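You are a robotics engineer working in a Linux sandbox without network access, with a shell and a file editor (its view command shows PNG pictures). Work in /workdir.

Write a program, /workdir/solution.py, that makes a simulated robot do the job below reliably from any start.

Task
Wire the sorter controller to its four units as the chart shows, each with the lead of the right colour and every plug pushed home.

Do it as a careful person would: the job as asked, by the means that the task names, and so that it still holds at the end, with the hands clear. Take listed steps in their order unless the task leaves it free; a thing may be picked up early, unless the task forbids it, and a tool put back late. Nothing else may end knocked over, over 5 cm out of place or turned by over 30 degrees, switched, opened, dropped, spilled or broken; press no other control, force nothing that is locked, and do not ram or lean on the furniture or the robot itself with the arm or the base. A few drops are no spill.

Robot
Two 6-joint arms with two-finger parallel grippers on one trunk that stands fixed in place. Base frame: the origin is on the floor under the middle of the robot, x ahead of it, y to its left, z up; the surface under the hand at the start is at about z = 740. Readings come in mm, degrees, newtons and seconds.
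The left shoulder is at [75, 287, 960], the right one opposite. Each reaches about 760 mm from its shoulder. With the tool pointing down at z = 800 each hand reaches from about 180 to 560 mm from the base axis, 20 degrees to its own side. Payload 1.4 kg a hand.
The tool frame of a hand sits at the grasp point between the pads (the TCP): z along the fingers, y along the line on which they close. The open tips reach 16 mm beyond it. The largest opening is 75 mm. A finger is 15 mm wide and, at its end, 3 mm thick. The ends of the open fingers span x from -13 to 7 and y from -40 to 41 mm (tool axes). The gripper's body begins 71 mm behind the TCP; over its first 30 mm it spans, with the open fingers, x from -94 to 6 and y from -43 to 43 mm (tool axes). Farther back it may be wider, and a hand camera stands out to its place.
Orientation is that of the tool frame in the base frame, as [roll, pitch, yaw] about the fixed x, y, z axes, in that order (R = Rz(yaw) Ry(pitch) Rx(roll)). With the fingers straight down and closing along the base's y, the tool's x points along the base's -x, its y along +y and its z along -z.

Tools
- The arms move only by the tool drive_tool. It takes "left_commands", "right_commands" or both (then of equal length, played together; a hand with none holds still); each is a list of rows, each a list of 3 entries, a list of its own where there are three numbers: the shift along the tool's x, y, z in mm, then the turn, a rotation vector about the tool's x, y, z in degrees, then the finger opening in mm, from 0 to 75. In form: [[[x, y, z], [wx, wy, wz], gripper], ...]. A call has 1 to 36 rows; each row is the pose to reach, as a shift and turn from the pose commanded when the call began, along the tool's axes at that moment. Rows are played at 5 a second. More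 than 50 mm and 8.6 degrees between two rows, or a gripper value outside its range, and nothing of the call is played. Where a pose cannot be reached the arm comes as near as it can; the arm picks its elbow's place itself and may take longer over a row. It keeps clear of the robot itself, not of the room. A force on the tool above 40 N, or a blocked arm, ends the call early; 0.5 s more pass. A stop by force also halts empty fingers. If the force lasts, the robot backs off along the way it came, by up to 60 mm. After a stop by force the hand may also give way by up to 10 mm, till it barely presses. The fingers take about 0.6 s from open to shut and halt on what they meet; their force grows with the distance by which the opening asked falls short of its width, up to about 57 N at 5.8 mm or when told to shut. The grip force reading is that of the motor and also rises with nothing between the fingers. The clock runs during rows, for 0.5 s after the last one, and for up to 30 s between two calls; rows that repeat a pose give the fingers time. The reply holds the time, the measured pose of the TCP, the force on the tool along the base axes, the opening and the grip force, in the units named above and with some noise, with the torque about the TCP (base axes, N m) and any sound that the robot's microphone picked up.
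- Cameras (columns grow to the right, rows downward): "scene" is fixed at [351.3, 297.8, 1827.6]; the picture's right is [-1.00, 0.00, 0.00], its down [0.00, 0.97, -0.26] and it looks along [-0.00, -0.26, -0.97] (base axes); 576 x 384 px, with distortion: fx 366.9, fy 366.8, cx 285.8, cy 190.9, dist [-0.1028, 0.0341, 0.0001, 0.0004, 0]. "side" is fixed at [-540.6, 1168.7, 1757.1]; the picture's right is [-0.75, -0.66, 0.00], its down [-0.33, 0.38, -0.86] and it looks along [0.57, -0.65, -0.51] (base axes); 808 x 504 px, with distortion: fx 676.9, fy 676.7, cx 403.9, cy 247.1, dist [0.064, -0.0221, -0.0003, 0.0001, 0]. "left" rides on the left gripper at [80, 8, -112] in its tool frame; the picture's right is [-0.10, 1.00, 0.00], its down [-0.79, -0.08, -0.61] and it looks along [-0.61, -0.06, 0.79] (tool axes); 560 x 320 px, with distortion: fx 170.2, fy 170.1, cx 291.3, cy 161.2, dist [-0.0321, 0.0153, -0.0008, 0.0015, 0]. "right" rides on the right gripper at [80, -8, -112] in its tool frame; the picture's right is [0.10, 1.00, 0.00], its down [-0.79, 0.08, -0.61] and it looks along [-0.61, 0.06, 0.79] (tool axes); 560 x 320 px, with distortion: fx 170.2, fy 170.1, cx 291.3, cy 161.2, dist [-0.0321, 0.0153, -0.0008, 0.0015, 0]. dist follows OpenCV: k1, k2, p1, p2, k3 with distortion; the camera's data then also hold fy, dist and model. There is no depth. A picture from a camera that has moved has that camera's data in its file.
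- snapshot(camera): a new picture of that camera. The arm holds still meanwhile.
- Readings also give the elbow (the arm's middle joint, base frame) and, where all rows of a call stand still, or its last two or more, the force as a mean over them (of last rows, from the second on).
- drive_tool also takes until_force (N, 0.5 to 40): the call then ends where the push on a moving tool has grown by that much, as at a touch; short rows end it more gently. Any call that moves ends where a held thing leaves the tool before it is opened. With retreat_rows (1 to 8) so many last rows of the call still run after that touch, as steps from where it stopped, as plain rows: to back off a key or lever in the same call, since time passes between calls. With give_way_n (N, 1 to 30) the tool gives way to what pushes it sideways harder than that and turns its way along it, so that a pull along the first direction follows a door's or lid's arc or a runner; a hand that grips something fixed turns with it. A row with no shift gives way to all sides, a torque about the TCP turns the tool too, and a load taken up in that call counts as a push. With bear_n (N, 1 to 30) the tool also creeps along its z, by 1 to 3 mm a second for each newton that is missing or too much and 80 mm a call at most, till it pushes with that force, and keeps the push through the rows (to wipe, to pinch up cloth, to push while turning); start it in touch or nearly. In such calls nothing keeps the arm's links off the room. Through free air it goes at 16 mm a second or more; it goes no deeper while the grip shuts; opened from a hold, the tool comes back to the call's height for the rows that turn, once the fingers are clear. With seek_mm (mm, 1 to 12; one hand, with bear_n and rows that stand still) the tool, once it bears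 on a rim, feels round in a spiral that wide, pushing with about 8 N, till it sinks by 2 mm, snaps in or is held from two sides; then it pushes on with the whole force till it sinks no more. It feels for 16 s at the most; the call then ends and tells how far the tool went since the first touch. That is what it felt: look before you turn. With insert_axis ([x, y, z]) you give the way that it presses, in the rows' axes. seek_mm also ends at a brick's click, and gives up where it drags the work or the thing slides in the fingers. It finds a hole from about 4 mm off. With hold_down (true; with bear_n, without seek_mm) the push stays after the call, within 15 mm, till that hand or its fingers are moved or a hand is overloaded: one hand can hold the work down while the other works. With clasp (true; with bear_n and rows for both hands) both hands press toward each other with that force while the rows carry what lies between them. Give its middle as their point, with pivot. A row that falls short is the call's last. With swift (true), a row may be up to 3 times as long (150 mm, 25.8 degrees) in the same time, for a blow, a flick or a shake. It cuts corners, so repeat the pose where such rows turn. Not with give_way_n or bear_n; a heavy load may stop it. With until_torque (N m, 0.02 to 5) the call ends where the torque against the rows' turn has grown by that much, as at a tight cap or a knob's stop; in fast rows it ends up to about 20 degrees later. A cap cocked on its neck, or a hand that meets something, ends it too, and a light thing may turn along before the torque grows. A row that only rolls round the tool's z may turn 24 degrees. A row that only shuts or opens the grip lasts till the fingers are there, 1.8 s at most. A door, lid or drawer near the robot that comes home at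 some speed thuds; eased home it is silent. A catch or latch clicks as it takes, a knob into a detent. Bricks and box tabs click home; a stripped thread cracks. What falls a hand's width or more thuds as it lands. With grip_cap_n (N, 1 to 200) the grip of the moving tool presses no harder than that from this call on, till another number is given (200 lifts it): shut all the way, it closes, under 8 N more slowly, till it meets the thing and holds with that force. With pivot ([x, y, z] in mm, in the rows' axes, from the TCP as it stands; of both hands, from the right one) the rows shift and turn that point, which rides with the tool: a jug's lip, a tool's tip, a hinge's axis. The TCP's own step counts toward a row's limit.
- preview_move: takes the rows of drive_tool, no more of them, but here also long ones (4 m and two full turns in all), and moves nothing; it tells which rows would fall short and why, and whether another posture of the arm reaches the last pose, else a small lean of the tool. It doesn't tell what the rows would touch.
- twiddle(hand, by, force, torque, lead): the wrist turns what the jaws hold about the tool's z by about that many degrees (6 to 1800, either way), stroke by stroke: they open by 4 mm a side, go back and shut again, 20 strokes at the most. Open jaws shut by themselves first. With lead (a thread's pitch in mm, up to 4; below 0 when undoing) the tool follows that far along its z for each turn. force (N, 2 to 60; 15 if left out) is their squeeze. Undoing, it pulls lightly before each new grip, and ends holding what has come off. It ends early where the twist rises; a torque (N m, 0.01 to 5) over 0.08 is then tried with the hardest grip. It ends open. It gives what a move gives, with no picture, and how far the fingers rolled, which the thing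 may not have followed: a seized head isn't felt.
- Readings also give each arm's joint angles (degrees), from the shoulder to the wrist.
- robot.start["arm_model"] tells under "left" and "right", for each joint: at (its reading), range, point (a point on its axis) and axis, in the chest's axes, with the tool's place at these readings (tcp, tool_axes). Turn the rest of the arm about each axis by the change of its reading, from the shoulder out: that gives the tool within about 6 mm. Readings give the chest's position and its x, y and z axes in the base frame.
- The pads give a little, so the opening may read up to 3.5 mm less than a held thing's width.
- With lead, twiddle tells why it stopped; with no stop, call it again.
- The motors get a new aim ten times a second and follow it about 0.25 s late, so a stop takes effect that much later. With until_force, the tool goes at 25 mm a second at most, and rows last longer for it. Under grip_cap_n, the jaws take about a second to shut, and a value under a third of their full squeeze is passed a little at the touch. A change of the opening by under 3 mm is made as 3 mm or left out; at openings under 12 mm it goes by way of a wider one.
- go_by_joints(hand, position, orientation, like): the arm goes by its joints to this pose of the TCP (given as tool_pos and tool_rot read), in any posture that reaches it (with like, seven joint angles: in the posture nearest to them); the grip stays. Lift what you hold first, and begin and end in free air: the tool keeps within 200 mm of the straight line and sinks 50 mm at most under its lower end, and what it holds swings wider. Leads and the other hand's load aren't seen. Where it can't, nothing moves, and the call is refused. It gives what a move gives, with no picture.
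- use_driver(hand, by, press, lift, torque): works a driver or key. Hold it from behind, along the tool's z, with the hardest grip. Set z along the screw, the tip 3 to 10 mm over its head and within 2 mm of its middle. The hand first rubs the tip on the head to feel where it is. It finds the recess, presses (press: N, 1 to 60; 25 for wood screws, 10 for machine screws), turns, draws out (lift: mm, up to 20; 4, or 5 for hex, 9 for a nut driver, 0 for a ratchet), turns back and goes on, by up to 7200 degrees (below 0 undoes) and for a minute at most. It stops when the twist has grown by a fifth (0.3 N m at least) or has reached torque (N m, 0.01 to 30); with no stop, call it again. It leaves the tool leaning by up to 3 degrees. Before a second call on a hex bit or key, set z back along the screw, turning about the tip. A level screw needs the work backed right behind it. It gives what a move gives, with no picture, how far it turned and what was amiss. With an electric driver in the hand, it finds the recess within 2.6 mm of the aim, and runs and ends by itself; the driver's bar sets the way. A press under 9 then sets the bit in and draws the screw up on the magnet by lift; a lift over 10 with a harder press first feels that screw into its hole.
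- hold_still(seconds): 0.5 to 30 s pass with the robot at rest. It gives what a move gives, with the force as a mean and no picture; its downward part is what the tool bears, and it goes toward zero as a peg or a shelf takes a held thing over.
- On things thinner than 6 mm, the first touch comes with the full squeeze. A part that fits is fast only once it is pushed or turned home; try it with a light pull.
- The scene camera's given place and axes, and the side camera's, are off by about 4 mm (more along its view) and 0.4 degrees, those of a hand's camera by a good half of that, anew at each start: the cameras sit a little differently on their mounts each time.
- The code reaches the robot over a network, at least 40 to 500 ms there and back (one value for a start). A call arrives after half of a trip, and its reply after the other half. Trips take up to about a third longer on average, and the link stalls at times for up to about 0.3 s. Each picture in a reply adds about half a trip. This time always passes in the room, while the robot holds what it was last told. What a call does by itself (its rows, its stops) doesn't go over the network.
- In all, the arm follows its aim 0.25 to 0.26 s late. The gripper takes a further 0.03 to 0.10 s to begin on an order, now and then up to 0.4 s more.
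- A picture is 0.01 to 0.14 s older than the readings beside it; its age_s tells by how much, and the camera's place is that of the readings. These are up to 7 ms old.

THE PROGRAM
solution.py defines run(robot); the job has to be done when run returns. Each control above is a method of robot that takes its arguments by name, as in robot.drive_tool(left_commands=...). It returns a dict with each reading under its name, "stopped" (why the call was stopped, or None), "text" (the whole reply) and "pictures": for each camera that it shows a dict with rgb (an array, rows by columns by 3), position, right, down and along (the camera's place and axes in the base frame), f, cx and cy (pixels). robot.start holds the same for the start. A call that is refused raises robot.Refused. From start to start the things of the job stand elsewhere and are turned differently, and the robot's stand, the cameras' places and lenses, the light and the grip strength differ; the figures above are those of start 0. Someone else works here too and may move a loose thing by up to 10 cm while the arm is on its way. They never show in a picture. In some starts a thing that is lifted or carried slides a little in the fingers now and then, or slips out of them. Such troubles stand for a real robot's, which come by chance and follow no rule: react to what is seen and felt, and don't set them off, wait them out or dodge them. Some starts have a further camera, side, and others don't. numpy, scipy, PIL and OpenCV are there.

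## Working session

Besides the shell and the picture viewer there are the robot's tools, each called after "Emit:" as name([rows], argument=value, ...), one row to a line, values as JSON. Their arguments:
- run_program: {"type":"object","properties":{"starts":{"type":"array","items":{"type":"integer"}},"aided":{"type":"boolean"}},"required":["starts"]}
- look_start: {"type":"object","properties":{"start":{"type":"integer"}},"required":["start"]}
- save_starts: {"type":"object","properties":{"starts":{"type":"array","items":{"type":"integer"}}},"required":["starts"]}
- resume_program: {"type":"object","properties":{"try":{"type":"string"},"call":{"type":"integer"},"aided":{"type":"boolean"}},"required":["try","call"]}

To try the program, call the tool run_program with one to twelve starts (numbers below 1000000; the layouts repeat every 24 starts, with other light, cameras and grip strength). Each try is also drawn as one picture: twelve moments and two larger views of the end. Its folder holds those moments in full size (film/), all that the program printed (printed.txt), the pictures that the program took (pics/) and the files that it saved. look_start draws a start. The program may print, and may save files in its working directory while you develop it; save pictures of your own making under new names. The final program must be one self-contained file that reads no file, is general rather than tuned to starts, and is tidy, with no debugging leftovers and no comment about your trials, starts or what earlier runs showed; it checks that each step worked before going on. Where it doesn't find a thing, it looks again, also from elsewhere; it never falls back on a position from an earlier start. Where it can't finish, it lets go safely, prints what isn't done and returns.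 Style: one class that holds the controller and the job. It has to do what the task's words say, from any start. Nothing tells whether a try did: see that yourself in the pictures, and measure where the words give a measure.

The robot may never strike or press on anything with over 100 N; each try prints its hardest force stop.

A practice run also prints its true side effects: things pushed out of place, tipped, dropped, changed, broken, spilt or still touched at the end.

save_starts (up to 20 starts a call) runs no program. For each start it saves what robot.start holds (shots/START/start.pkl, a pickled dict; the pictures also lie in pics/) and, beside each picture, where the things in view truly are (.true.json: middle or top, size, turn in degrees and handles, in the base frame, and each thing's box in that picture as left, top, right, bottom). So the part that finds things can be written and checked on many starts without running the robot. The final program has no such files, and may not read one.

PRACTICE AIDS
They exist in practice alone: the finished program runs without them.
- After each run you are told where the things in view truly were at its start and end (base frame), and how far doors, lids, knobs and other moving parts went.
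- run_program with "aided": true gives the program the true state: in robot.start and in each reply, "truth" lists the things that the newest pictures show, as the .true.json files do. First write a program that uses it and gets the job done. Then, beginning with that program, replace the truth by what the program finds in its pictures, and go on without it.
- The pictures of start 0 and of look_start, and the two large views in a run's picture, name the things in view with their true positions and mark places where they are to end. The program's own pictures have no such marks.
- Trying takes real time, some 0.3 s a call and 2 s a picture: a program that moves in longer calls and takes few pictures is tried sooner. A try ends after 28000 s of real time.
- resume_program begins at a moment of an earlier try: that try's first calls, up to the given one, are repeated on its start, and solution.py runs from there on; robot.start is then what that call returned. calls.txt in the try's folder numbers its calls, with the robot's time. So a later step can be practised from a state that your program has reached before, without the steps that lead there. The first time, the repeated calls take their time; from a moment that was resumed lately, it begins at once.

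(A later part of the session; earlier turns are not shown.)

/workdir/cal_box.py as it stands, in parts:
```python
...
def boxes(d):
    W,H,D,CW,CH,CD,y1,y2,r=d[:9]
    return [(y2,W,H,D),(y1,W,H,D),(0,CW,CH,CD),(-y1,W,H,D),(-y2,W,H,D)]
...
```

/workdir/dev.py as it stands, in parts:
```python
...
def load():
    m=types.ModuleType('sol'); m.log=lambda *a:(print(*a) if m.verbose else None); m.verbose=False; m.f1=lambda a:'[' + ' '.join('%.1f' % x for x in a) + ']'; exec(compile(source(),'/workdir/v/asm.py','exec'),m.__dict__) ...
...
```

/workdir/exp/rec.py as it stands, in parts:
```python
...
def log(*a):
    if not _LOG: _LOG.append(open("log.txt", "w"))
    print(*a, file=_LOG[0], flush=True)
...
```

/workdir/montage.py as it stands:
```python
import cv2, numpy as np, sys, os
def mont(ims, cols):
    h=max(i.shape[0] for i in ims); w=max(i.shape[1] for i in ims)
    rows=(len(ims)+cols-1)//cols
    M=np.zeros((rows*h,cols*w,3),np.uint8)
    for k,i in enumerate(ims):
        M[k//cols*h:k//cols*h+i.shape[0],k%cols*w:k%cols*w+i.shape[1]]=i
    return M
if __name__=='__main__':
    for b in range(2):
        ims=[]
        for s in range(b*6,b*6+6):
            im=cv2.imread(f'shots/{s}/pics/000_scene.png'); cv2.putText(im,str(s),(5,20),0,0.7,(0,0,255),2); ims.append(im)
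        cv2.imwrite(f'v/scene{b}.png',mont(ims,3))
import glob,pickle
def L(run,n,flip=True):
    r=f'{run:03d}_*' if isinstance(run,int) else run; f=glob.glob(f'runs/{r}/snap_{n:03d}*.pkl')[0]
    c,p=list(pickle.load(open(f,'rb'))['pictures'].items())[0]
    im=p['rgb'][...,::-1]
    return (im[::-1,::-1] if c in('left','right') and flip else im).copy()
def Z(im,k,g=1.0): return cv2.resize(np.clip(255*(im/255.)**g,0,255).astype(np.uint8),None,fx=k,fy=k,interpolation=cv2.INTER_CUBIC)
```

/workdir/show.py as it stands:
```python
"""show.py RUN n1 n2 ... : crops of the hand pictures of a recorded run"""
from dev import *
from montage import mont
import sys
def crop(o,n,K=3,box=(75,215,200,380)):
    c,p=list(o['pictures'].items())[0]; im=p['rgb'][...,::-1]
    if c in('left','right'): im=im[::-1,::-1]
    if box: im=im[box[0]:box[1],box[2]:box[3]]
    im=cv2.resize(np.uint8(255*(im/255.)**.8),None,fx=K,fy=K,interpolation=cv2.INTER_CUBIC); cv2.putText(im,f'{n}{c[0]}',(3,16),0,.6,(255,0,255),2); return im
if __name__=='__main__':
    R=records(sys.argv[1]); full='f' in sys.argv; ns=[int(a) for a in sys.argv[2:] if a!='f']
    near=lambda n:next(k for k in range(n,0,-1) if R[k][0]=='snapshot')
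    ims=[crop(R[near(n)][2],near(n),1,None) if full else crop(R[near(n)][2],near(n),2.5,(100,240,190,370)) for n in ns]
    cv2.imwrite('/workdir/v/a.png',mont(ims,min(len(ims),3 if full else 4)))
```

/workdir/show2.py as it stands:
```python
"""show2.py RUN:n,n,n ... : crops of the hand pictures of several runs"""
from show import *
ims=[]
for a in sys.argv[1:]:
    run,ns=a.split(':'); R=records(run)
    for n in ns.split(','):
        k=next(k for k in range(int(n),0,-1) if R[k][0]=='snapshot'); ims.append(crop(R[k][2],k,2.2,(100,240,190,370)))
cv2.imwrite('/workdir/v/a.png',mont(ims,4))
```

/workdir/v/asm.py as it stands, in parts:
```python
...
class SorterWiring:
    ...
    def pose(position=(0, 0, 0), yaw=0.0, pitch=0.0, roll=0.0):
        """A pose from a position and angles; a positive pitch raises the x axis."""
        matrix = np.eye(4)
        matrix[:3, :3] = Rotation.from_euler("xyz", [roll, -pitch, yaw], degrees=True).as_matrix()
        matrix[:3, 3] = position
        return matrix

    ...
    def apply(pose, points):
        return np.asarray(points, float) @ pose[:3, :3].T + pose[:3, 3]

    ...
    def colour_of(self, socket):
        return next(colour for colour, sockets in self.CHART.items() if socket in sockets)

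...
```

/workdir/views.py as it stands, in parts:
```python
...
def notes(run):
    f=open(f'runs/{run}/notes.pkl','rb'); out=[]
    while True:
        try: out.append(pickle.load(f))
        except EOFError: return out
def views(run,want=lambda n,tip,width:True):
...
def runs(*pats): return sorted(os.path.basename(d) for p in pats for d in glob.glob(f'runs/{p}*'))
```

```bash
cd /workdir; python3 sm.py '038*'
```

```text
038_start30 16B ok, 39C ok, 63DX ok, 
 91 A: l SWEEP w16.8 f f p22 p27 seatA,2.4,0.80,0.87 
 118 push again A: w14.8 p22 p27 p31 seatA,1.6,0.83,0.37 
 132 push again A: w15.2 p22 p27 p31 seatA,1.8,0.86,0.35 
 146 unplug A: w15.2 p-14 put[-28,75 seatA,-0.2,0.26,-1.00 
 165 A: l 
 171 A: lX 177GATES ok, 
 208 A: l[38,1,30,2,0] w15.2 f p22 p27 seatA,3.1,0.76,0.77 
 232 push again A: w14.8 p22 p27 p31 seatA,2.9,0.83,0.76 
 246 push again A: w14.8 p22 STOP(stopped in row 10 (left hand) p27 p16 STOP(stopped in row 10 (left hand) p31 p16 seatA,5.2,0.73,0.54 265SENSOR[38,1,30,0,0] ok, 291COUNTER[38,1,30,0,0] ok, 
 315 BELT: r w15.2 f p22! seatA,5.6,0.91,-0.56 seatA,6.2,0.73,-0.49 seatA,5.8,0.87,-0.34 
END 611.9 ['A'] Counter({'A': 5}) Counter({'B': 0, 'C': 0, 'D': 0, 'A': 0, 'GATES': 0, 'SENSOR': 0, 'COUNTER': 0, 'BELT': 0})
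038_start32 14A ok, 37C ok, 61D ok, 84B[38,0,34,0,0]X ok, 108GATES ok, 
 131 SENSOR: l[38,0,34,0,0] w14.8 f f p22 p27 
 154 push again SENSOR: w14.8 p22! 
 169 COUNTER: r STOP(stopped in row 7 (right hand) SWEEP w15.1 pitch-8 f f f p22 f p22 p27 seatCOUNTER,7.3,0.90,0.00 
 206 push again COUNTER: w14.8 p22 p27 p31 seatCOUNTER,5.3,0.86,0.00 
 220 push again COUNTER: w14.8 p22 p27! 237BELT ok, 
END 434.9 [] Counter() Counter({'A': 0, 'C': 0, 'D': 0, 'B': 0, 'GATES': 0, 'SENSOR': 0, 'COUNTER': 0, 'BELT': 0})
038_start37 
 14 shift GATES: l[38,1,34,0,-12] w14.8 put[-28,345 35C[31,0,34,0,0] ok, 59B ok, 
 83 D: lX w15.2 pitch15 f p22 p27 seatD,4.3,0.80,1.00 
 106 push again D: w15.2 p22! 121A[38,0,34,0,0] ok, 145GATES ok, 174SENSOR ok, 
 198 COUNTER: r[38,1,30,2,0] w15.2 f f p22 p27 
 221 push again COUNTER: w14.8 p22! 235BELT ok, 
END 444.7 [] Counter() Counter({'GATES': 1, 'C': 0, 'B': 0, 'D': 0, 'A': 0, 'SENSOR': 0, 'COUNTER': 0, 'BELT': 0})
038_start40 13D ok, 36C ok, 61A ok, 
 86 B: lX SWEEP w14.8 pitch4 f p22 p27 seatB,5.9,0.82,1.00 
 112 push again B: w14.8 p22! 126GATES ok, 150SENSOR ok, 175BELT ok, 198COUNTER ok, 
END 383.5 [] Counter() Counter({'D': 0, 'C': 0, 'A': 0, 'B': 0, 'GATES': 0, 'SENSOR': 0, 'BELT': 0, 'COUNTER': 0})
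038_start48 
 13 shift C: haul right 8 pinch3.4 28B ok, 51D ok, 75A[38,1,30,2,-12] ok, 
 104 C: rX SWEEP w14.7 f p22! 135COUNTER ok, 158BELT[38,1,30,0,12] ok, 187GATES ok, 
 211 SENSOR: l w15.0 f p22! seatD,1.3,0.85,1.00 
 240 push again D: w14.7 p22 seatSENSOR,-0.5,0.47,1.00 
END 394.9 [] Counter() Counter({'C': 1, 'B': 0, 'D': 0, 'A': 0, 'COUNTER': 0, 'BELT': 0, 'GATES': 0, 'SENSOR': 0})
038_start49 
 17 shift COUNTER: haul right 5 pinch3.1 
 33 B: l STOP(stopped in row 1 (left hand)) w15.0 f p22 p27! 60A ok, 
 83 C: l[38,1,30,-2,0] w15.0 f p22 p27 seatC,4.2,0.88,1.00 
 105 push again C: w15.0 p22! 119D ok, 159BELT[38,1,30,-2,0] ok, 182COUNTER ok, 206GATES ok, 229SENSOR ok, 
END 493.0 [] Counter() Counter({'COUNTER': 1, 'B': 0, 'A': 0, 'C': 0, 'D': 0, 'BELT': 0, 'GATES': 0, 'SENSOR': 0})
038_start55 14B ok, 37D ok, 
 62 A: lX w14.9 f f f f f f f f f f put[-28,75 
 104 C: r w14.9 f p22 p27! seatD,2.9,0.77,1.00 
 126 push again D: w14.9 p22 
 141 A: l[38,1,30,0,-12] SWEEP- w14.6 pitch-8 f f f f f pitch-7 f f f f f put[-28,75 185GATES ok, 208SENSOR ok, 
 232 A: l w14.6 pitch-5 f f f f f f f f p22 f f p22 put[-28,75 272COUNTER ok, 
 296 A: l w14.9 STOP(stopped in row 6 (left hand)) 
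 312 BELT: r STOP(stopped in row 1 (right hand) w15.1 f p22! 343A[38,1,26,2,0] ok, 
END 704.0 [] Counter({'A': 4}) Counter({'B': 0, 'D': 0, 'A': 0, 'C': 0, 'GATES': 0, 'SENSOR': 0, 'COUNTER': 0, 'BELT': 0})
038_start57 
 14 B: l[12,0,34,0,0] w14.8 put[-28,30 
 34 shift C: l[12,0,34,0,0] w14.8 put[-28,-30 
 52 shift A: l[38,1,26,2,0] w15.2 put[-28,-120 68B ok, 92C ok, 115D ok, 138A[31,0,26,-2,12] ok, 163COUNTER[38,0,34,0,0] ok, 187BELT ok, 213GATES ok, 240SENSOR ok, 
END 415.8 [] Counter() Counter({'C': 1, 'A': 1, 'B': 0, 'D': 0, 'COUNTER': 0, 'BELT': 0, 'GATES': 0, 'SENSOR': 0})
038_start59 
 14 shift SENSOR: l w14.7 put[-28,400 30C[31,0,34,0,0] ok, 53B ok, 
 76 shift D: l w15.2 put[-28,120 
 92 A: l[38,1,26,-2,12] SWEEP- 
 110 A: haul right 8 pinch4.5 
 128 D: lX w14.8 f p22! seatC,2.0,0.72,1.00 
 149 push again C: w14.8 p22 
 164 A: 
 164 unplug D: w15.1 HEARD(pop) p-14 put[-28,-70 seatD,6.6,0.11,-1.00 182A[38,1,26,-2,0] ok, 
 206 D: r w15.0 pitch-12 f p22 p27! 235SENSOR ok, 259COUNTER ok, 285BELT ok, 309GATES[38,0,34,0,0]X ok, 
END 564.2 [] Counter({'A': 1}) Counter({'SENSOR': 1, 'D': 1, 'C': 0, 'B': 0, 'A': 0, 'COUNTER': 0, 'BELT': 0, 'GATES': 0})
038_start60 14A ok, 40C ok, 64D ok, 
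 91 B: l w15.2 f p22 f p22 p27! 
 120 COUNTER: r w15.0 f p22 p27 seatCOUNTER,1.4,0.80,0.00 
 142 push again COUNTER: w15.1 p22! 156BELT ok, 181GATES ok, 
 206 SENSOR: l w14.9 pitch5 f f f p22 p27 seatSENSOR,5.3,0.64,1.00 
 230 push again SENSOR: w14.6 p22 p27 p31 
 244 push again SENSOR: w14.6 p22! 
END 536.1 [] Counter() Counter({'A': 0, 'C': 0, 'D': 0, 'B': 0, 'COUNTER': 0, 'BELT': 0, 'GATES': 0, 'SENSOR': 0})
038_start62 14B ok, 38A ok, 62C ok, 87D ok, 113COUNTER ok, 137BELT ok, 162GATES ok, 185SENSOR ok, 
END 389.3 [] Counter() Counter({'B': 0, 'A': 0, 'C': 0, 'D': 0, 'COUNTER': 0, 'BELT': 0, 'GATES': 0, 'SENSOR': 0})
038_start67 
 13 shift BELT: r[38,0,34,0,0] w15.2 put[-28,-345 
 30 shift A: l w15.2 put[-28,230 47B ok, 70D ok, 
 94 A: l[22,0,26,-2,12] w15.2 put[-28,140 114A ok, 138CX ok, 162COUNTER ok, 186GATES ok, 212SENSOR ok, 
 237 BELT: r w14.8 f p22! seatBELT,0.5,0.83,-0.20 
END 533.4 [] Counter() Counter({'BELT': 1, 'A': 1, 'B': 0, 'D': 0, 'C': 0, 'COUNTER': 0, 'GATES': 0, 'SENSOR': 0})
```

```bash
cd /workdir && awk '$1>=91 && $1<=165' runs/038_start30/log.txt | grep -v "view" | cut -c1-140; python3 show2.py 038_start30:91,98,103,106,109,118,125,160,208,218,232,383
```

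```text
91 == connect A 140.1
91 pick {'hand': 'left', 'tilt': 38, 'slant': 1, 'opening': 34, 'aside': 0, 'roll': 0, 'crossed': np.False_} 0.00
94    follow 0.92 [-132.6 -31.9 7.1][4.4 -0.6 1.0]0.77
96    follow 0.89 [-132.4 -32.5 7.1][4.0 -0.9 1.0]0.64
98    miss [1.8 -3.3 5.9] [-0.2, 0.5, 1.5]
99    sweep 50.0
102    miss [2.8 -1.9 1.9] [-1.3, 0.2, 1.6]
103    shut 16.8 49.9
104    grip [-0.1 -0.0 -0.1] [-0.3 -1.4 0.0] 0.86 tip [-19.1 3.3 -4.4] row 0.89
104    suits [7.3 33.4 74.2]
106    grip [-0.3 0.0 0.8] [-0.2 0.4 -0.0] 0.80 tip [-18.8 3.5 -5.1] row 0.84
106    suits [6.7 32.7 73.6]
109    trim [-4.9 -0.2 -3.5]
110    feel 0 [-3.8 -0.9 -3.0] [2.2 6.0 3.9]
111    feel 2.5 [2.2 6.0 3.9] [-1.0 -3.7 3.2]
112    push 22 0 [1.7 -1.7 3.4] set()
113    push 27 0 [3.1 -0.9 3.8] set()
118    seat A 2.4 0.80 0.87 row 0.84
118    seat B 0.0 0.93 1.00 row 0.84
118 == push again A 193.0
123    miss [-1.8 -3.3 2.3] [-5.4, 0.5, 4.3]
124    shut 14.8 50.3
125    push 22 0 [8.7 1.1 0.2] set()
126    push 27 0 [9.9 1.8 0.3] set()
127    push 31 0 [9.9 1.9 0.4] set()
132    seat A 1.6 0.83 0.37 row 0.84
132    seat B -0.1 0.92 1.00 row 0.84
132 == push again A 218.0
137    miss [-1.2 -2.0 0.3] [-3.5, 0.1, 2.7]
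138    shut 15.2 49.9
139    push 22 0 [9.9 0.8 0.3] set()
140    push 27 0 [10.4 1.1 0.2] set()
141    push 31 0 [10.5 1.1 0.6] set()
146    seat A 1.8 0.86 0.35 row 0.84
146    seat B -0.0 0.91 1.00 row 0.84
146 == unplug A 243.5
151    miss [-0.3 -1.6 3.5] [-3.8, 1.0, 2.9]
153    miss [-0.5 -1.1 1.9] [-3.6, -0.1, 3.3]
154    shut 15.2 49.9
155    push -14 0 [-8.6 0.9 -8.6] set()
156 put down [-28.0 75.0 8.0] 38
163    seat A -0.2 0.26 -1.00 row 0.87
163    seat B 0.4 0.88 1.00 row 0.87
165 == connect A 268.4
165 pick {'hand': 'left', 'tilt': 38, 'slant': 1, 'opening': 34, 'aside': 0, 'roll': 0, 'crossed': np.False_} 0.00
```

View /workdir/v/a.png

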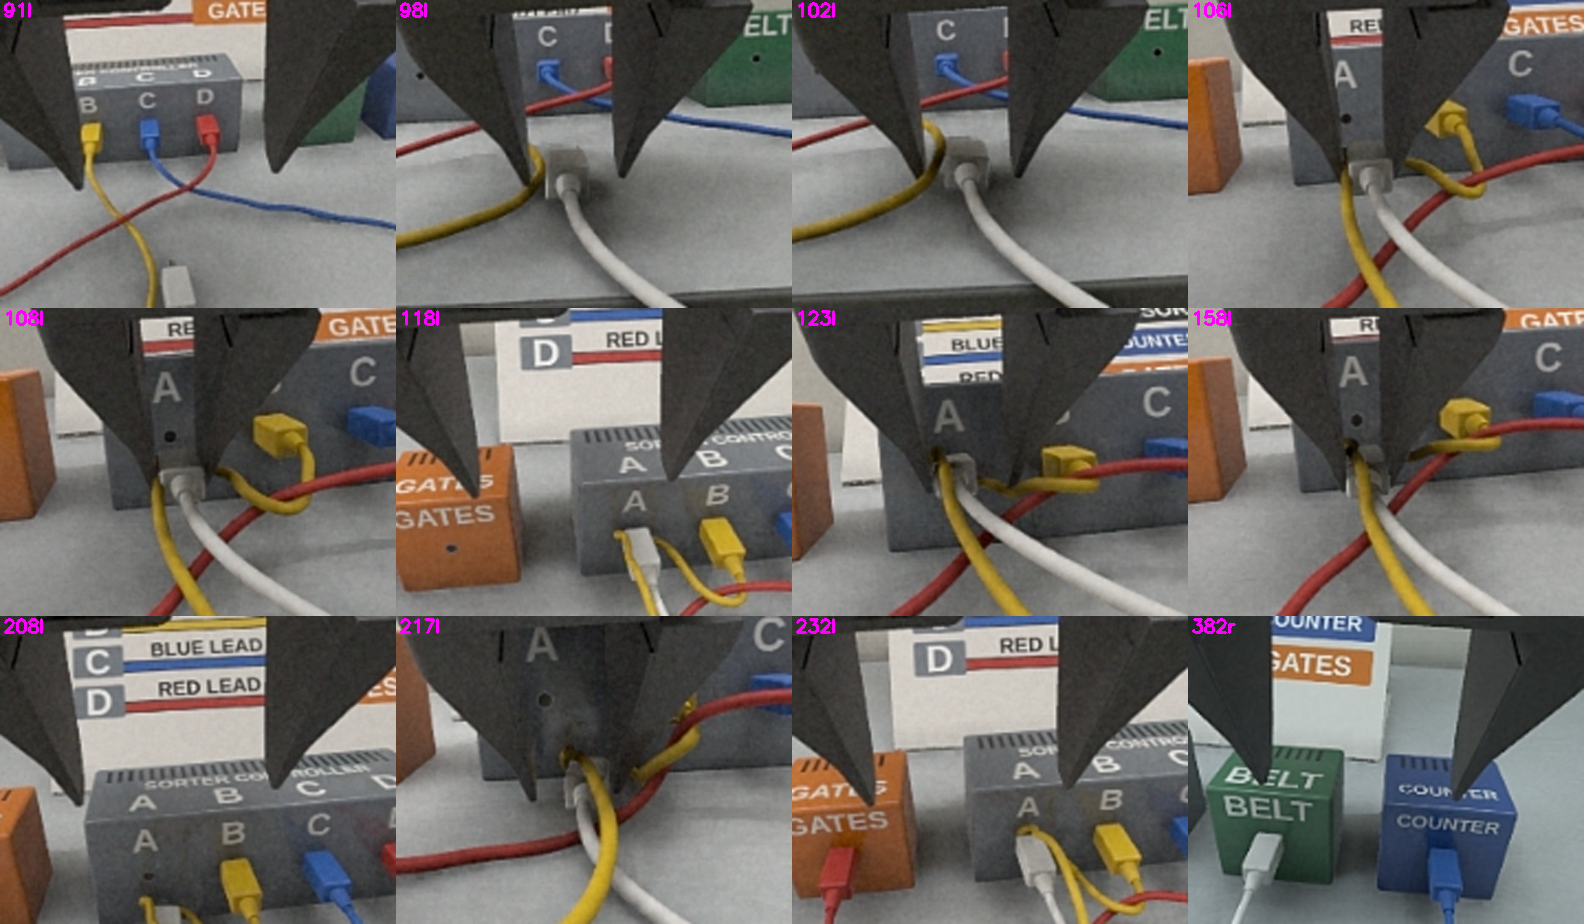

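```bash
cd /workdir && awk '$1>=62 && $1<=100 || $1>=141 && $1<=172 || $1>=232 && $1<=260 || $1>=296 && $1<=318' runs/038_start55/log.txt | grep -v "view\|feel\|suits\|follow" | cut -c1-140; python3 show2.py 038_start55:62,69,74,77,141,150,156,159,232,243,304,343
```

```text
62 == connect A 115.8
62 pick {'hand': 'left', 'tilt': 38, 'slant': 1, 'opening': 34, 'aside': 0, 'roll': 0, 'crossed': np.True_} 0.25
69    miss [1.6 -0.6 3.5] [-2.0, 1.8, 3.1]
71    miss [1.5 -1.1 3.1] [-1.6, 1.7, 2.1]
73    miss [2.0 -1.2 2.5] [-0.8, 0.1, 3.0]
74    shut 14.9 51.6
75    grip [0.3 0.0 0.1] [-0.4 -1.6 0.2] 0.77 tip [-19.6 1.1 -4.2] row 0.86
77    grip [-0.1 -0.0 -0.4] [-0.1 0.7 0.0] 0.67 tip [-19.6 1.5 -3.6] row 0.87
80    trim [-1.9 -11.7 0.9]
87    grip [0.2 -0.0 0.0] [-0.1 -0.2 0.0] 0.73 tip [-19.7 1.6 -3.6] row 0.87
90    trim [-1.2 -10.0 0.2]
96 put down [-28.0 75.0 8.0] 40
141 == connect A 277.2
141 pick {'hand': 'left', 'tilt': 38, 'slant': 1, 'opening': 30, 'aside': 0, 'roll': -12, 'crossed': np.False_} 0.00
148    miss [1.0 -1.2 5.7] [-1.2, 1.5, 1.8]
149    sweep 0.3
151    miss [0.4 -0.5 3.2] [-1.6, 0.8, 1.5]
153    miss [1.5 -1.4 4.0] [-0.1, 0.0, 0.4]
155    miss [0.3 -0.3 3.0] [1.3, -0.9, 0.1]
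156    shut 14.6 57.0
157    grip [0.2 0.0 1.0] [-0.1 -1.3 -0.0] 0.60 tip [-20.8 0.7 -0.9] row 0.83
159    grip [0.1 0.1 -0.3] [-0.3 -8.7 0.1] 0.48 tip [-20.6 0.6 -3.7] row 0.89
162    trim [-1.7 -4.5 -1.4]
169    grip [-0.1 -0.3 -0.6] [-0.1 -7.2 0.1] 0.68 tip [-20.5 1.7 -2.8] row 0.84
172    trim [-2.6 -4.9 -1.7]
232 == connect A 450.7
232 pick {'hand': 'left', 'tilt': 38, 'slant': 1, 'opening': 34, 'aside': 0, 'roll': 0, 'crossed': np.False_} 0.00
239    miss [1.1 -0.8 0.6] [-2.1, 1.1, 0.4]
240    shut 14.6 56.7
241    grip [0.3 -0.0 0.3] [-0.0 1.0 0.0] 0.67 tip [-19.2 1.3 -4.1] row 0.77
243    grip [0.1 0.0 0.0] [-0.2 -5.7 0.0] 0.73 tip [-18.8 1.4 -6.1] row 0.80
246    trim [-1.5 -6.0 -0.3]
253    grip [0.2 0.0 -0.3] [-0.2 0.3 0.1] 0.73 tip [-19.0 0.8 -5.6] row 0.76
256    trim [-1.1 -3.7 -0.8]
260    push 22 0 [-0.2 -5.9 -3.4] set()
296 == connect A 584.5
296 pick {'hand': 'left', 'tilt': 38, 'slant': 1, 'opening': 34, 'aside': 0, 'roll': 0, 'crossed': np.False_} 0.00
303    miss [2.1 -0.5 2.1] [-1.0, 0.9, 0.8]
304    shut 14.9 57.1
305    grip [0.4 -0.1 0.2] [-0.2 1.1 0.0] 0.55 tip [-19.8 1.2 -3.9] row 0.74
306    STOP stopped in row 6 (left hand): the held thing left the tool; the commanded pose is now the measured one
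312 == connect BELT 607.1
312 pick {'hand': 'right', 'tilt': 38, 'slant': 1, 'opening': 34, 'aside': 0, 'roll': 0, 'crossed': np.False_} 0.00
```

View /workdir/v/a.png

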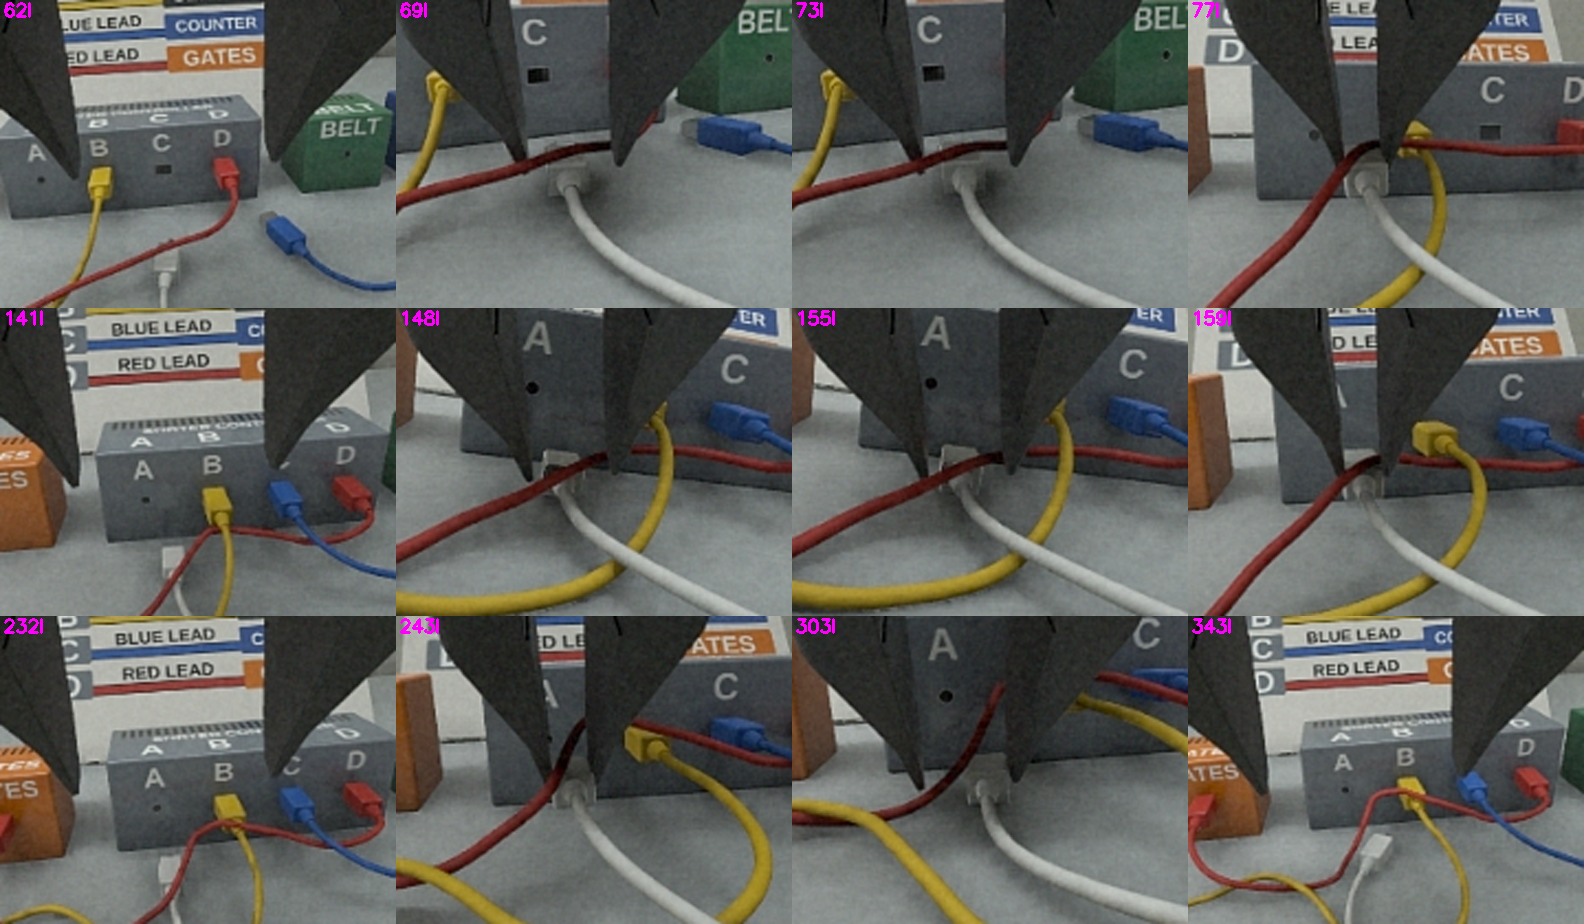

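```bash
cd /workdir && python3 sm.py '025*' | grep -v "^END" | grep -o "[0-9]* *[A-Z]*: [lr][^ ]*[cb] .*\|[0-9]*[A-Z]*[^ ]*X[cb]* ok\|025_start[0-9]*" | cut -c1-130 | tr '\n' ';'; echo; grep -n "creep" -r src_019 | cut -c1-220; cat t_plan.py; cat t_truth.py
```

```text
025_start24;26BXc ok;52DXc ok;196 A: lXc w15.0 f f p22 f f p22! 230BELT[38,1,30,-2,12] ok, ;025_start25;025_start27;99BXc ok;025_start29;260 C: rXc w1.8 ;025_start31;37DXc ok;96CXc ok;025_start33;025_start35;55B[38,1,30,0,0]Xc ok;135 D: lXc w14.8 f p22! seatC,2.8,0.77,1.00 ;252 GATES: l[22,0,34,0,0]Xc w15.0 put[-28,220 270GATES ok, ;025_start36;38CXc ok;025_start38;84 C: rXc w15.0 f p22 p27 seatC,4.4,0.85,1.00 ;025_start41;272 C: lXc w15.2 pitch-12 f f f f p22 p27 seatC,2.1,0.39,-1.00 302C ok, ;025_start43;70DXc ok;025_start44;72 C: lXc STOP(stopped in row 3 (left hand)) w0.0 92C ok, ;117 D: rXc w15.2 pitch-5 f p22 p27! 143COUNTER[38,1,30,0,0] ok, ;202 B: lb 221SENSOR ok, 246BELT ok, ;271 B: lXc w2.2 ;
src_019/80_job.py:28:        if grasp.creep:
src_019/60_plan.py:55:        plain = dict(hand=None, tilt=self.TILT, slant=1, creep=0, opening=30, aside=0, roll=0, crossed=False)
src_019/60_plan.py:67:        """The way to the grip; fingers that creep up to it along the bench shove a crossing lead off it."""
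src_019/60_plan.py:68:        stations = [(back * grasp.slant + grasp.creep, up) for back, up in self.APPROACH]
src_019/60_plan.py:69:        stations += [(grasp.creep, 4), (-4 * np.sign(grasp.creep), 4)] if grasp.creep else []
src_019/60_plan.py:76:        for creep, (tilt, slant) in product((way * self.CREEP, 0) if way else (0,), self.STANCES):
src_019/60_plan.py:77:            grasp = self.new_grasp(tilt=tilt, slant=slant, creep=creep, crossed=way > 0)
"""dry run of the order of work on the true layouts"""
from lay import *
import time
for k in range(24):
    J=layout(k); J.crossed=lambda p:0; out=[]; t0=time.time()
    for h in J.HANDS: J.arms[h].parked=h=='left'
    while J.open_sockets() and len(out)<16:
        s,go=J.next_step(); p=J.plug_for(s); g=J.plan_grasp(p,s); J.shifts[s]+=not go
        above=[o for o in J.seated if J.lane_gap(o,p.pose)<(26 if g else 45)]
        if above: out.append('UNPLUG'+above[0]); break
        h=g.hand if g else J.HANDS[int(p.pose[1,3]<0)]
        for hh in J.HANDS: J.arms[hh].parked=hh!=h
        tag=''
        if g:
            J.reading=dict(J.reading); J.reading[h+'_width']=14
            grip=np.linalg.inv(J.grasp_pose(p.pose,g))@p.pose; go=go and J.suits(h,grip,s); tag=h[0]+('' if (g.tilt,g.slant,g.opening,g.roll)==(38,1,34,0) else f'[{g.tilt},{g.slant},{g.opening},{g.roll}]')
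        if g and go: J.seated[s]=0; J.loose[p.colour]=[q for q in J.loose[p.colour] if q is not p]; out.append(s[:3]+tag)
        else:
            p.pose=J.free_spot(p,s,h,max(20,g.tilt) if g else 12); out.append(('*' if g else 'HAUL')+s[:3]+tag+'(%d,%d)'%tuple(p.pose[:2,3]))
    print(k,*out,'%.0fs'%(time.time()-t0))
"""true plug places (front, heading, pitch; row frame) whenever they change"""
from dev import *
import sys
rows=pickle.load(open('v/rows.pkl','rb'))
def plugs(o,row):
    out=[]
    for t in o.get('truth',[]):
        if 'plug' in t['name']:
            c=t['name'].split()[0]; a=np.radians(t['yaw']+90); p=np.radians(t["tilt"]-90); d=np.array([np.cos(a)*np.cos(p),np.sin(a)*np.cos(p),np.sin(p)])
            f=np.array(t['centre'])-(row[0],row[1],740)+d*(28-(10 if c in('white','red') else 13))/2
            out.append((c,f,(t['yaw']+270)%360-180,t["tilt"]-90))
    return out
def row_of(run):
    s=int(run.split('start')[1].split('_')[0])%24; return rows[s]
if __name__=='__main__':
    run=sys.argv[1]; R=records(run); row=row_of(run); cols=sys.argv[2]; lo,hi=(int(sys.argv[3]),int(sys.argv[4])) if len(sys.argv)>3 else (0,9999)
    last=[]
    for n,(name,kw,o) in enumerate(R):
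        if isinstance(o,str): continue
        new=[]
        for c,f,a,p in plugs(o,row):
            if c[0] not in cols: continue
            if not any(c==c2 and np.abs(f-f2).max()<1.3 and abs(a-a2)<2.5 for c2,f2,a2,p2 in last):
                new.append('%s(%.0f,%.0f,%.0f|%d,%d)'%(c[0],*f,a,p))
                same=[i for i,x in enumerate(last) if x[0]==c]
                if len(same)>=2: last.pop(min(same,key=lambda i:np.linalg.norm(last[i][1]-f)))
                last.append((c,f,a,p))
        if new and lo<=n<=hi: print(n,*new,end=' ; ')
    print()
```

```bash
cd /workdir && cat > t_gap.py <<'E'
from dev import *
import sys,re
m=load(); S=m.SorterWiring; J=S.__new__(S)
def gap(socket,pose):
    toward = sum(J.SOCKETS[end] - J.SOCKETS[socket] for end in J.CHART[J.colour_of(socket)])
    aside = np.linspace(0, min(abs(toward), 200), 50)
    course = np.c_[-np.interp(aside, *J.SAG), J.SOCKETS[socket] + np.sign(toward) * aside]
    d=np.linalg.norm(course - J.apply(pose, J.GRIP)[:2], axis=1); i=d.argmin()
    return d[i]*np.sign(J.apply(pose, J.GRIP)[0]-course[i,0]),aside[i]
out=[]
for pat in sys.argv[1:]:
  for f in sorted(glob.glob(f'runs/{pat}/log.txt')):
    L=open(f).read().splitlines(); seated=set()
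    for i,l in enumerate(L):
        w=l.split()
        if len(w)>2 and w[1]=='seat':
            (seated.add if float(w[5])>-.5 else seated.discard)(w[2])
        if len(w)>2 and w[1]=='pick':
            sock=L[i-1].split()[3]; j=next((k for k in range(i+1,len(L)) if '==' in L[k]),len(L)); B=L[i:j]
            fo=[x for x in B if ' follow ' in x]
            if not fo: continue
            g=re.findall(r'\[([^\]]*)\]',fo[0]); p=J.pose([float(x) for x in g[0].split()],float(g[1].split()[0]))
            gs=sorted([(*gap(s,p),s) for s in seated if J.colour_of(s)!=J.colour_of(sock)],key=lambda g:abs(g[0]))
            mi=[float(re.findall(r'\[([^\]]*)\]',x)[0].split()[2]) for x in B if ' miss ' in x]
            tr=[np.abs([float(y) for y in re.findall(r'\[([^\]]*)\]',x)[0].split()]).max() for x in B if ' trim ' in x]
            sh=[x.split()[2] for x in B if ' shut ' in x]
            out.append((abs(gs[0][0]) if gs else 999,f.split('/')[1][4:],w[0],sock,p[:2,3].round(),gs[0] if gs else None,float(w[-1]),mi[:1],sh,tr[:1]))
out.sort(key=lambda o:o[0])
for o in out:
    if o[0]<34 or o[6]>.07 or (o[7] and o[7][0]>4): print(o[1],o[2],o[3],o[4],'%s gap %d aside %d'%(o[5][2],o[5][0],o[5][1]) if o[5] else '-','X%.2f'%o[6] if o[6]>.07 else '','miss',*o[7],'w',*o[8],'trim',*['%.0f'%t for t in o[9]])
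print(len(out))
E
python3 t_gap.py '031*' '038*'
```

```text
start60 181 GATES [-96. 232.] B gap 0 aside 195  miss 0.6 w 15.2 trim 0
start59 76 D [-74.  84.] B gap -1 aside 53  miss 0.5 w 15.2 trim
start34 92 D [-47.  65.] A gap -2 aside 8 X0.32 miss 4.2 w 14.9 trim 24
start68 82 C [-85. -85.] A gap 2 aside 155 X0.10 miss 3.1 w 15.1 trim 0
start65 129 C [ -98. -120.] A gap -3 aside 200  miss 3.4 w 15.1 trim 0
start40 86 B [-75.  19.] A gap -3 aside 53 X0.19 miss 5.4 w 14.8 trim 2
start26 77 D [-71.  94.] B gap 3 aside 69  miss 0.1 w 14.8 trim 1
start42 120 A [-87. 160.] B gap -4 aside 130  miss 1.4 w 15.1 trim 1
start51 188 GATES [-93. 235.] B gap 5 aside 195  miss 1.9 w 15.2 trim 1
start45 63 D [-81.  87.] B gap -5 aside 69 X0.12 miss 7.7 w 14.7 trim 0
start68 188 GATES [-90. 230.] B gap 6 aside 195  miss 2.1 w 15.1 trim 1
start40 126 GATES [-96. 194.] B gap -6 aside 163  miss 1.3 w 15.2 trim 0
start26 174 GATES [-103.  228.] B gap -7 aside 195  miss -0.1 w 15.1 trim 1
start30 63 D [-58.  66.] B gap 7 aside 32  miss 4.6 w 14.8 trim 1
start46 179 GATES [-86. 231.] SENSOR gap -8 aside 69  miss 1.7 w 15.0 trim 1
start49 119 D [-70. 109.] B gap 9 aside 89  miss 1.5 w 15.2 trim 1
start55 62 A [-62. -23.] D gap 10 aside 53 X0.25 miss 3.5 w 14.9 trim 12
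start57 213 GATES [-85. 232.] B gap 11 aside 195  miss 2.5 w 15.2 trim 1
start47 70 A [-54. -36.] D gap 12 aside 36 X0.25 miss 7.2 w 15.0 trim 0
start42 143 GATES [-80. 225.] B gap 14 aside 191  miss 1.1 w 14.9 trim 0
start47 161 GATES [-107.  212.] B gap -14 aside 183  miss 2.2 w 14.8 trim 1
start51 80 D [-61. 110.] B gap 15 aside 85  miss 1.6 w 15.2 trim 1
start55 185 GATES [-120.  229.] B gap -17 aside 187  miss -0.4 w 14.9 trim 0
start37 145 GATES [-78. 233.] B gap 18 aside 195  miss 0.4 w 15.2 trim 1
start37 83 D [-46.  61.] B gap 18 aside 28 X0.10 miss 1.8 w 15.2 trim 1
start32 37 C [-48.  28.] A gap 18 aside 36  miss 0.2 w 14.8 trim 1
start67 186 GATES [-77. 239.] B gap 21 aside 200  miss 2.5 w 15.2 trim 1
start48 104 C [-48. -34.] D gap 21 aside 40 X0.13 miss 9.3 w 14.7 trim 0
start34 255 GATES [-122.  233.] B gap -23 aside 200  miss 0.7 w 14.9 trim 3
start37 121 A [-98. -18.] D gap -23 aside 61  miss -0.8 w 15.2 trim 1
start34 42 B [-40.  38.] A gap 24 aside 28 X0.08 miss 4.0 w 14.9 trim 1
start65 106 D [-57. -54.] A gap 25 aside 122  miss 0.8 w 15.1 trim 1
start45 166 GATES [-69. 226.] B gap 25 aside 187  miss 3.7 w 14.9 trim 0
start48 187 GATES [-64. 203.] B gap 26 aside 171  miss 0.8 w 15.0 trim 1
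start47 138 A [-43.  79.] B gap 26 aside 44  miss 1.0 w 15.0 trim 1
start46 88 D [-47.  93.] B gap 26 aside 53 X0.13 miss 2.7 w 15.3 trim 0
start42 96 D [-42.  81.] B gap 28 aside 44 X0.13 miss 0.9 w 15.1 trim 1
start34 173 D [-34. -70.] C gap 29 aside 16 X0.14 miss 5.9 w 15.2 trim 0
start46 156 A [-100.  -29.] D gap -30 aside 48  miss 2.5 w 15.0 trim 1
start55 141 A [-25.  58.] B gap 30 aside 4  miss 5.7 w 14.6 trim 4
start39 174 GATES [-121.  197.] B gap -30 aside 171  miss 1.6 w 15.0 trim 0
start28 150 A [-99. -35.] D gap -31 aside 48  miss 2.4 w 15.0 trim 1
start55 343 A [-31.  48.] B gap 31 aside 4  miss -0.1 w 14.6 trim 2
start28 252 GATES [-133.  235.] B gap -31 aside 200 X0.18 miss -0.8 w 15.0 trim 1
start62 162 GATES [-61. 220.] B gap 32 aside 183  miss 2.0 w 14.9 trim 1
start32 84 B [-110.   14.] D gap -32 aside 93 X0.22 miss 0.1 w 14.8 trim 0
start59 206 D [-33. -64.] C gap 32 aside 32  miss 2.3 w 15.0 trim 1
start49 206 GATES [-61. 220.] B gap 32 aside 183  miss 0.7 w 14.7 trim 1
start67 138 C [ -62. -112.] A gap 33 aside 191 X0.11 miss -1.2 w 14.8 trim 1
start59 92 A [-11. -64.] C gap 36 aside 0  miss 6.8 w trim
start48 75 A [-17. -34.] D gap 36 aside 4  miss 4.1 w 14.7 trim 0
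start30 177 GATES [-137.  215.] B gap -38 aside 179  miss 4.8 w 14.8 trim 0
start53 183 GATES [-143.  234.] B gap -41 aside 200 X0.12 miss 1.4 w 15.2 trim 1
start68 109 D [-31. 121.] A gap -44 aside 0 X0.10 miss 2.0 w 15.1 trim 1
start59 128 D [-33. 123.] B gap 45 aside 89 X0.09 miss 0.2 w 14.8 trim 1
start47 41 D [-9. 80.] B gap 50 aside 0  miss 4.7 w 14.8 trim 0
start30 171 A [-9. 74.] B gap 53 aside 0 X0.14 miss w trim
start34 69 C [ -39. -136.] A gap 56 aside 200 X0.13 miss 0.1 w 14.9 trim 1
start59 309 GATES [-157.  223.] B gap -58 aside 191 X0.20 miss 0.8 w 15.1 trim 0
start30 91 A [-133.  -32.] D gap -61 aside 57  miss 5.9 w 16.8 trim 5
start28 119 B [-12.  77.] D gap 75 aside 126  miss 5.7 w 14.8 trim 0
start45 39 B [-71.  34.] C gap -75 aside 8 X0.08 miss 1.9 w 14.7 trim 1
start42 69 B [-95.  35.] C gap -87 aside 8 X0.15 miss 4.0 w 15.1 trim 1
start32 169 COUNTER [ -95. -281.] A gap 156 aside 200  miss 5.3 w 15.1 trim 2
start42 166 SENSOR [-48. 346.] GATES gap -166 aside 0  miss 5.1 w 15.1 trim 0
start42 45 C [-124.  -93.] - X0.13 miss 1.2 w 15.1 trim 1
start45 15 C [ -47. -124.] - X0.12 miss -0.1 w 14.9 trim 1
start37 14 GATES [ 40. 344.] -  miss 4.8 w 14.8 trim
226
```

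```bash
cd /workdir && cat > t_thr.py <<'E'
"""colour of other leads round the plug in the picture after the grip"""
from views import *
import sys,re
out=[]
for run in runs(*sys.argv[1:]):
    L=open(f'runs/{run}/log.txt').read().splitlines(); want={}
    for i,l in enumerate(L):
        w=l.split()
        if len(w)>2 and w[1]=='pick':
            sock=L[i-1].split()[3]; j=next((k for k in range(i+1,len(L)) if '==' in L[k]),len(L)); B=L[i:j]
            g=[x for x in B if ' grip ' in x]
            tr=[np.abs([float(y) for y in re.findall(r'\[([^\]]*)\]',x)[0].split()]).max() for x in B if ' trim ' in x]
            if g: want[int(g[0].split()[0])]=(sock,tr[0] if tr else -1,[x.split()[2] for x in B if ' shut ' in x][-1])
    G={n:v for n,t,v in notes(run) if t=='grip'}
    for J,v in views(run,lambda n,t,w:n in want):
        sock,tr,w=want[v.n]; c=J.colour_of(sock)
        rgb=np.uint8(255*v.rgb[100:230,205:355]); 
        out.append(dict(run=run,n=v.n,sock=sock,trim=tr,w=w,rgb=np.uint8(255*v.rgb[60:230,205:375]),pose=np.linalg.inv(v.pose)@G[v.n],focus=v.focus,centre=v.centre,dist=v.dist,
           cols={k:np.uint8(255*v.colours[k][60:230,205:375]) for k in S.CHART},colour=c,boxes=v.boxes[60:230,205:375]))
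pickle.dump(out,open('v/thr.pkl','wb')); print(len(out))
E
time python3 t_thr.py 025 028 029 030 031 038
```

```text
331
real	0m23.919s
user	0m44.203s
sys	0m1.565s
```

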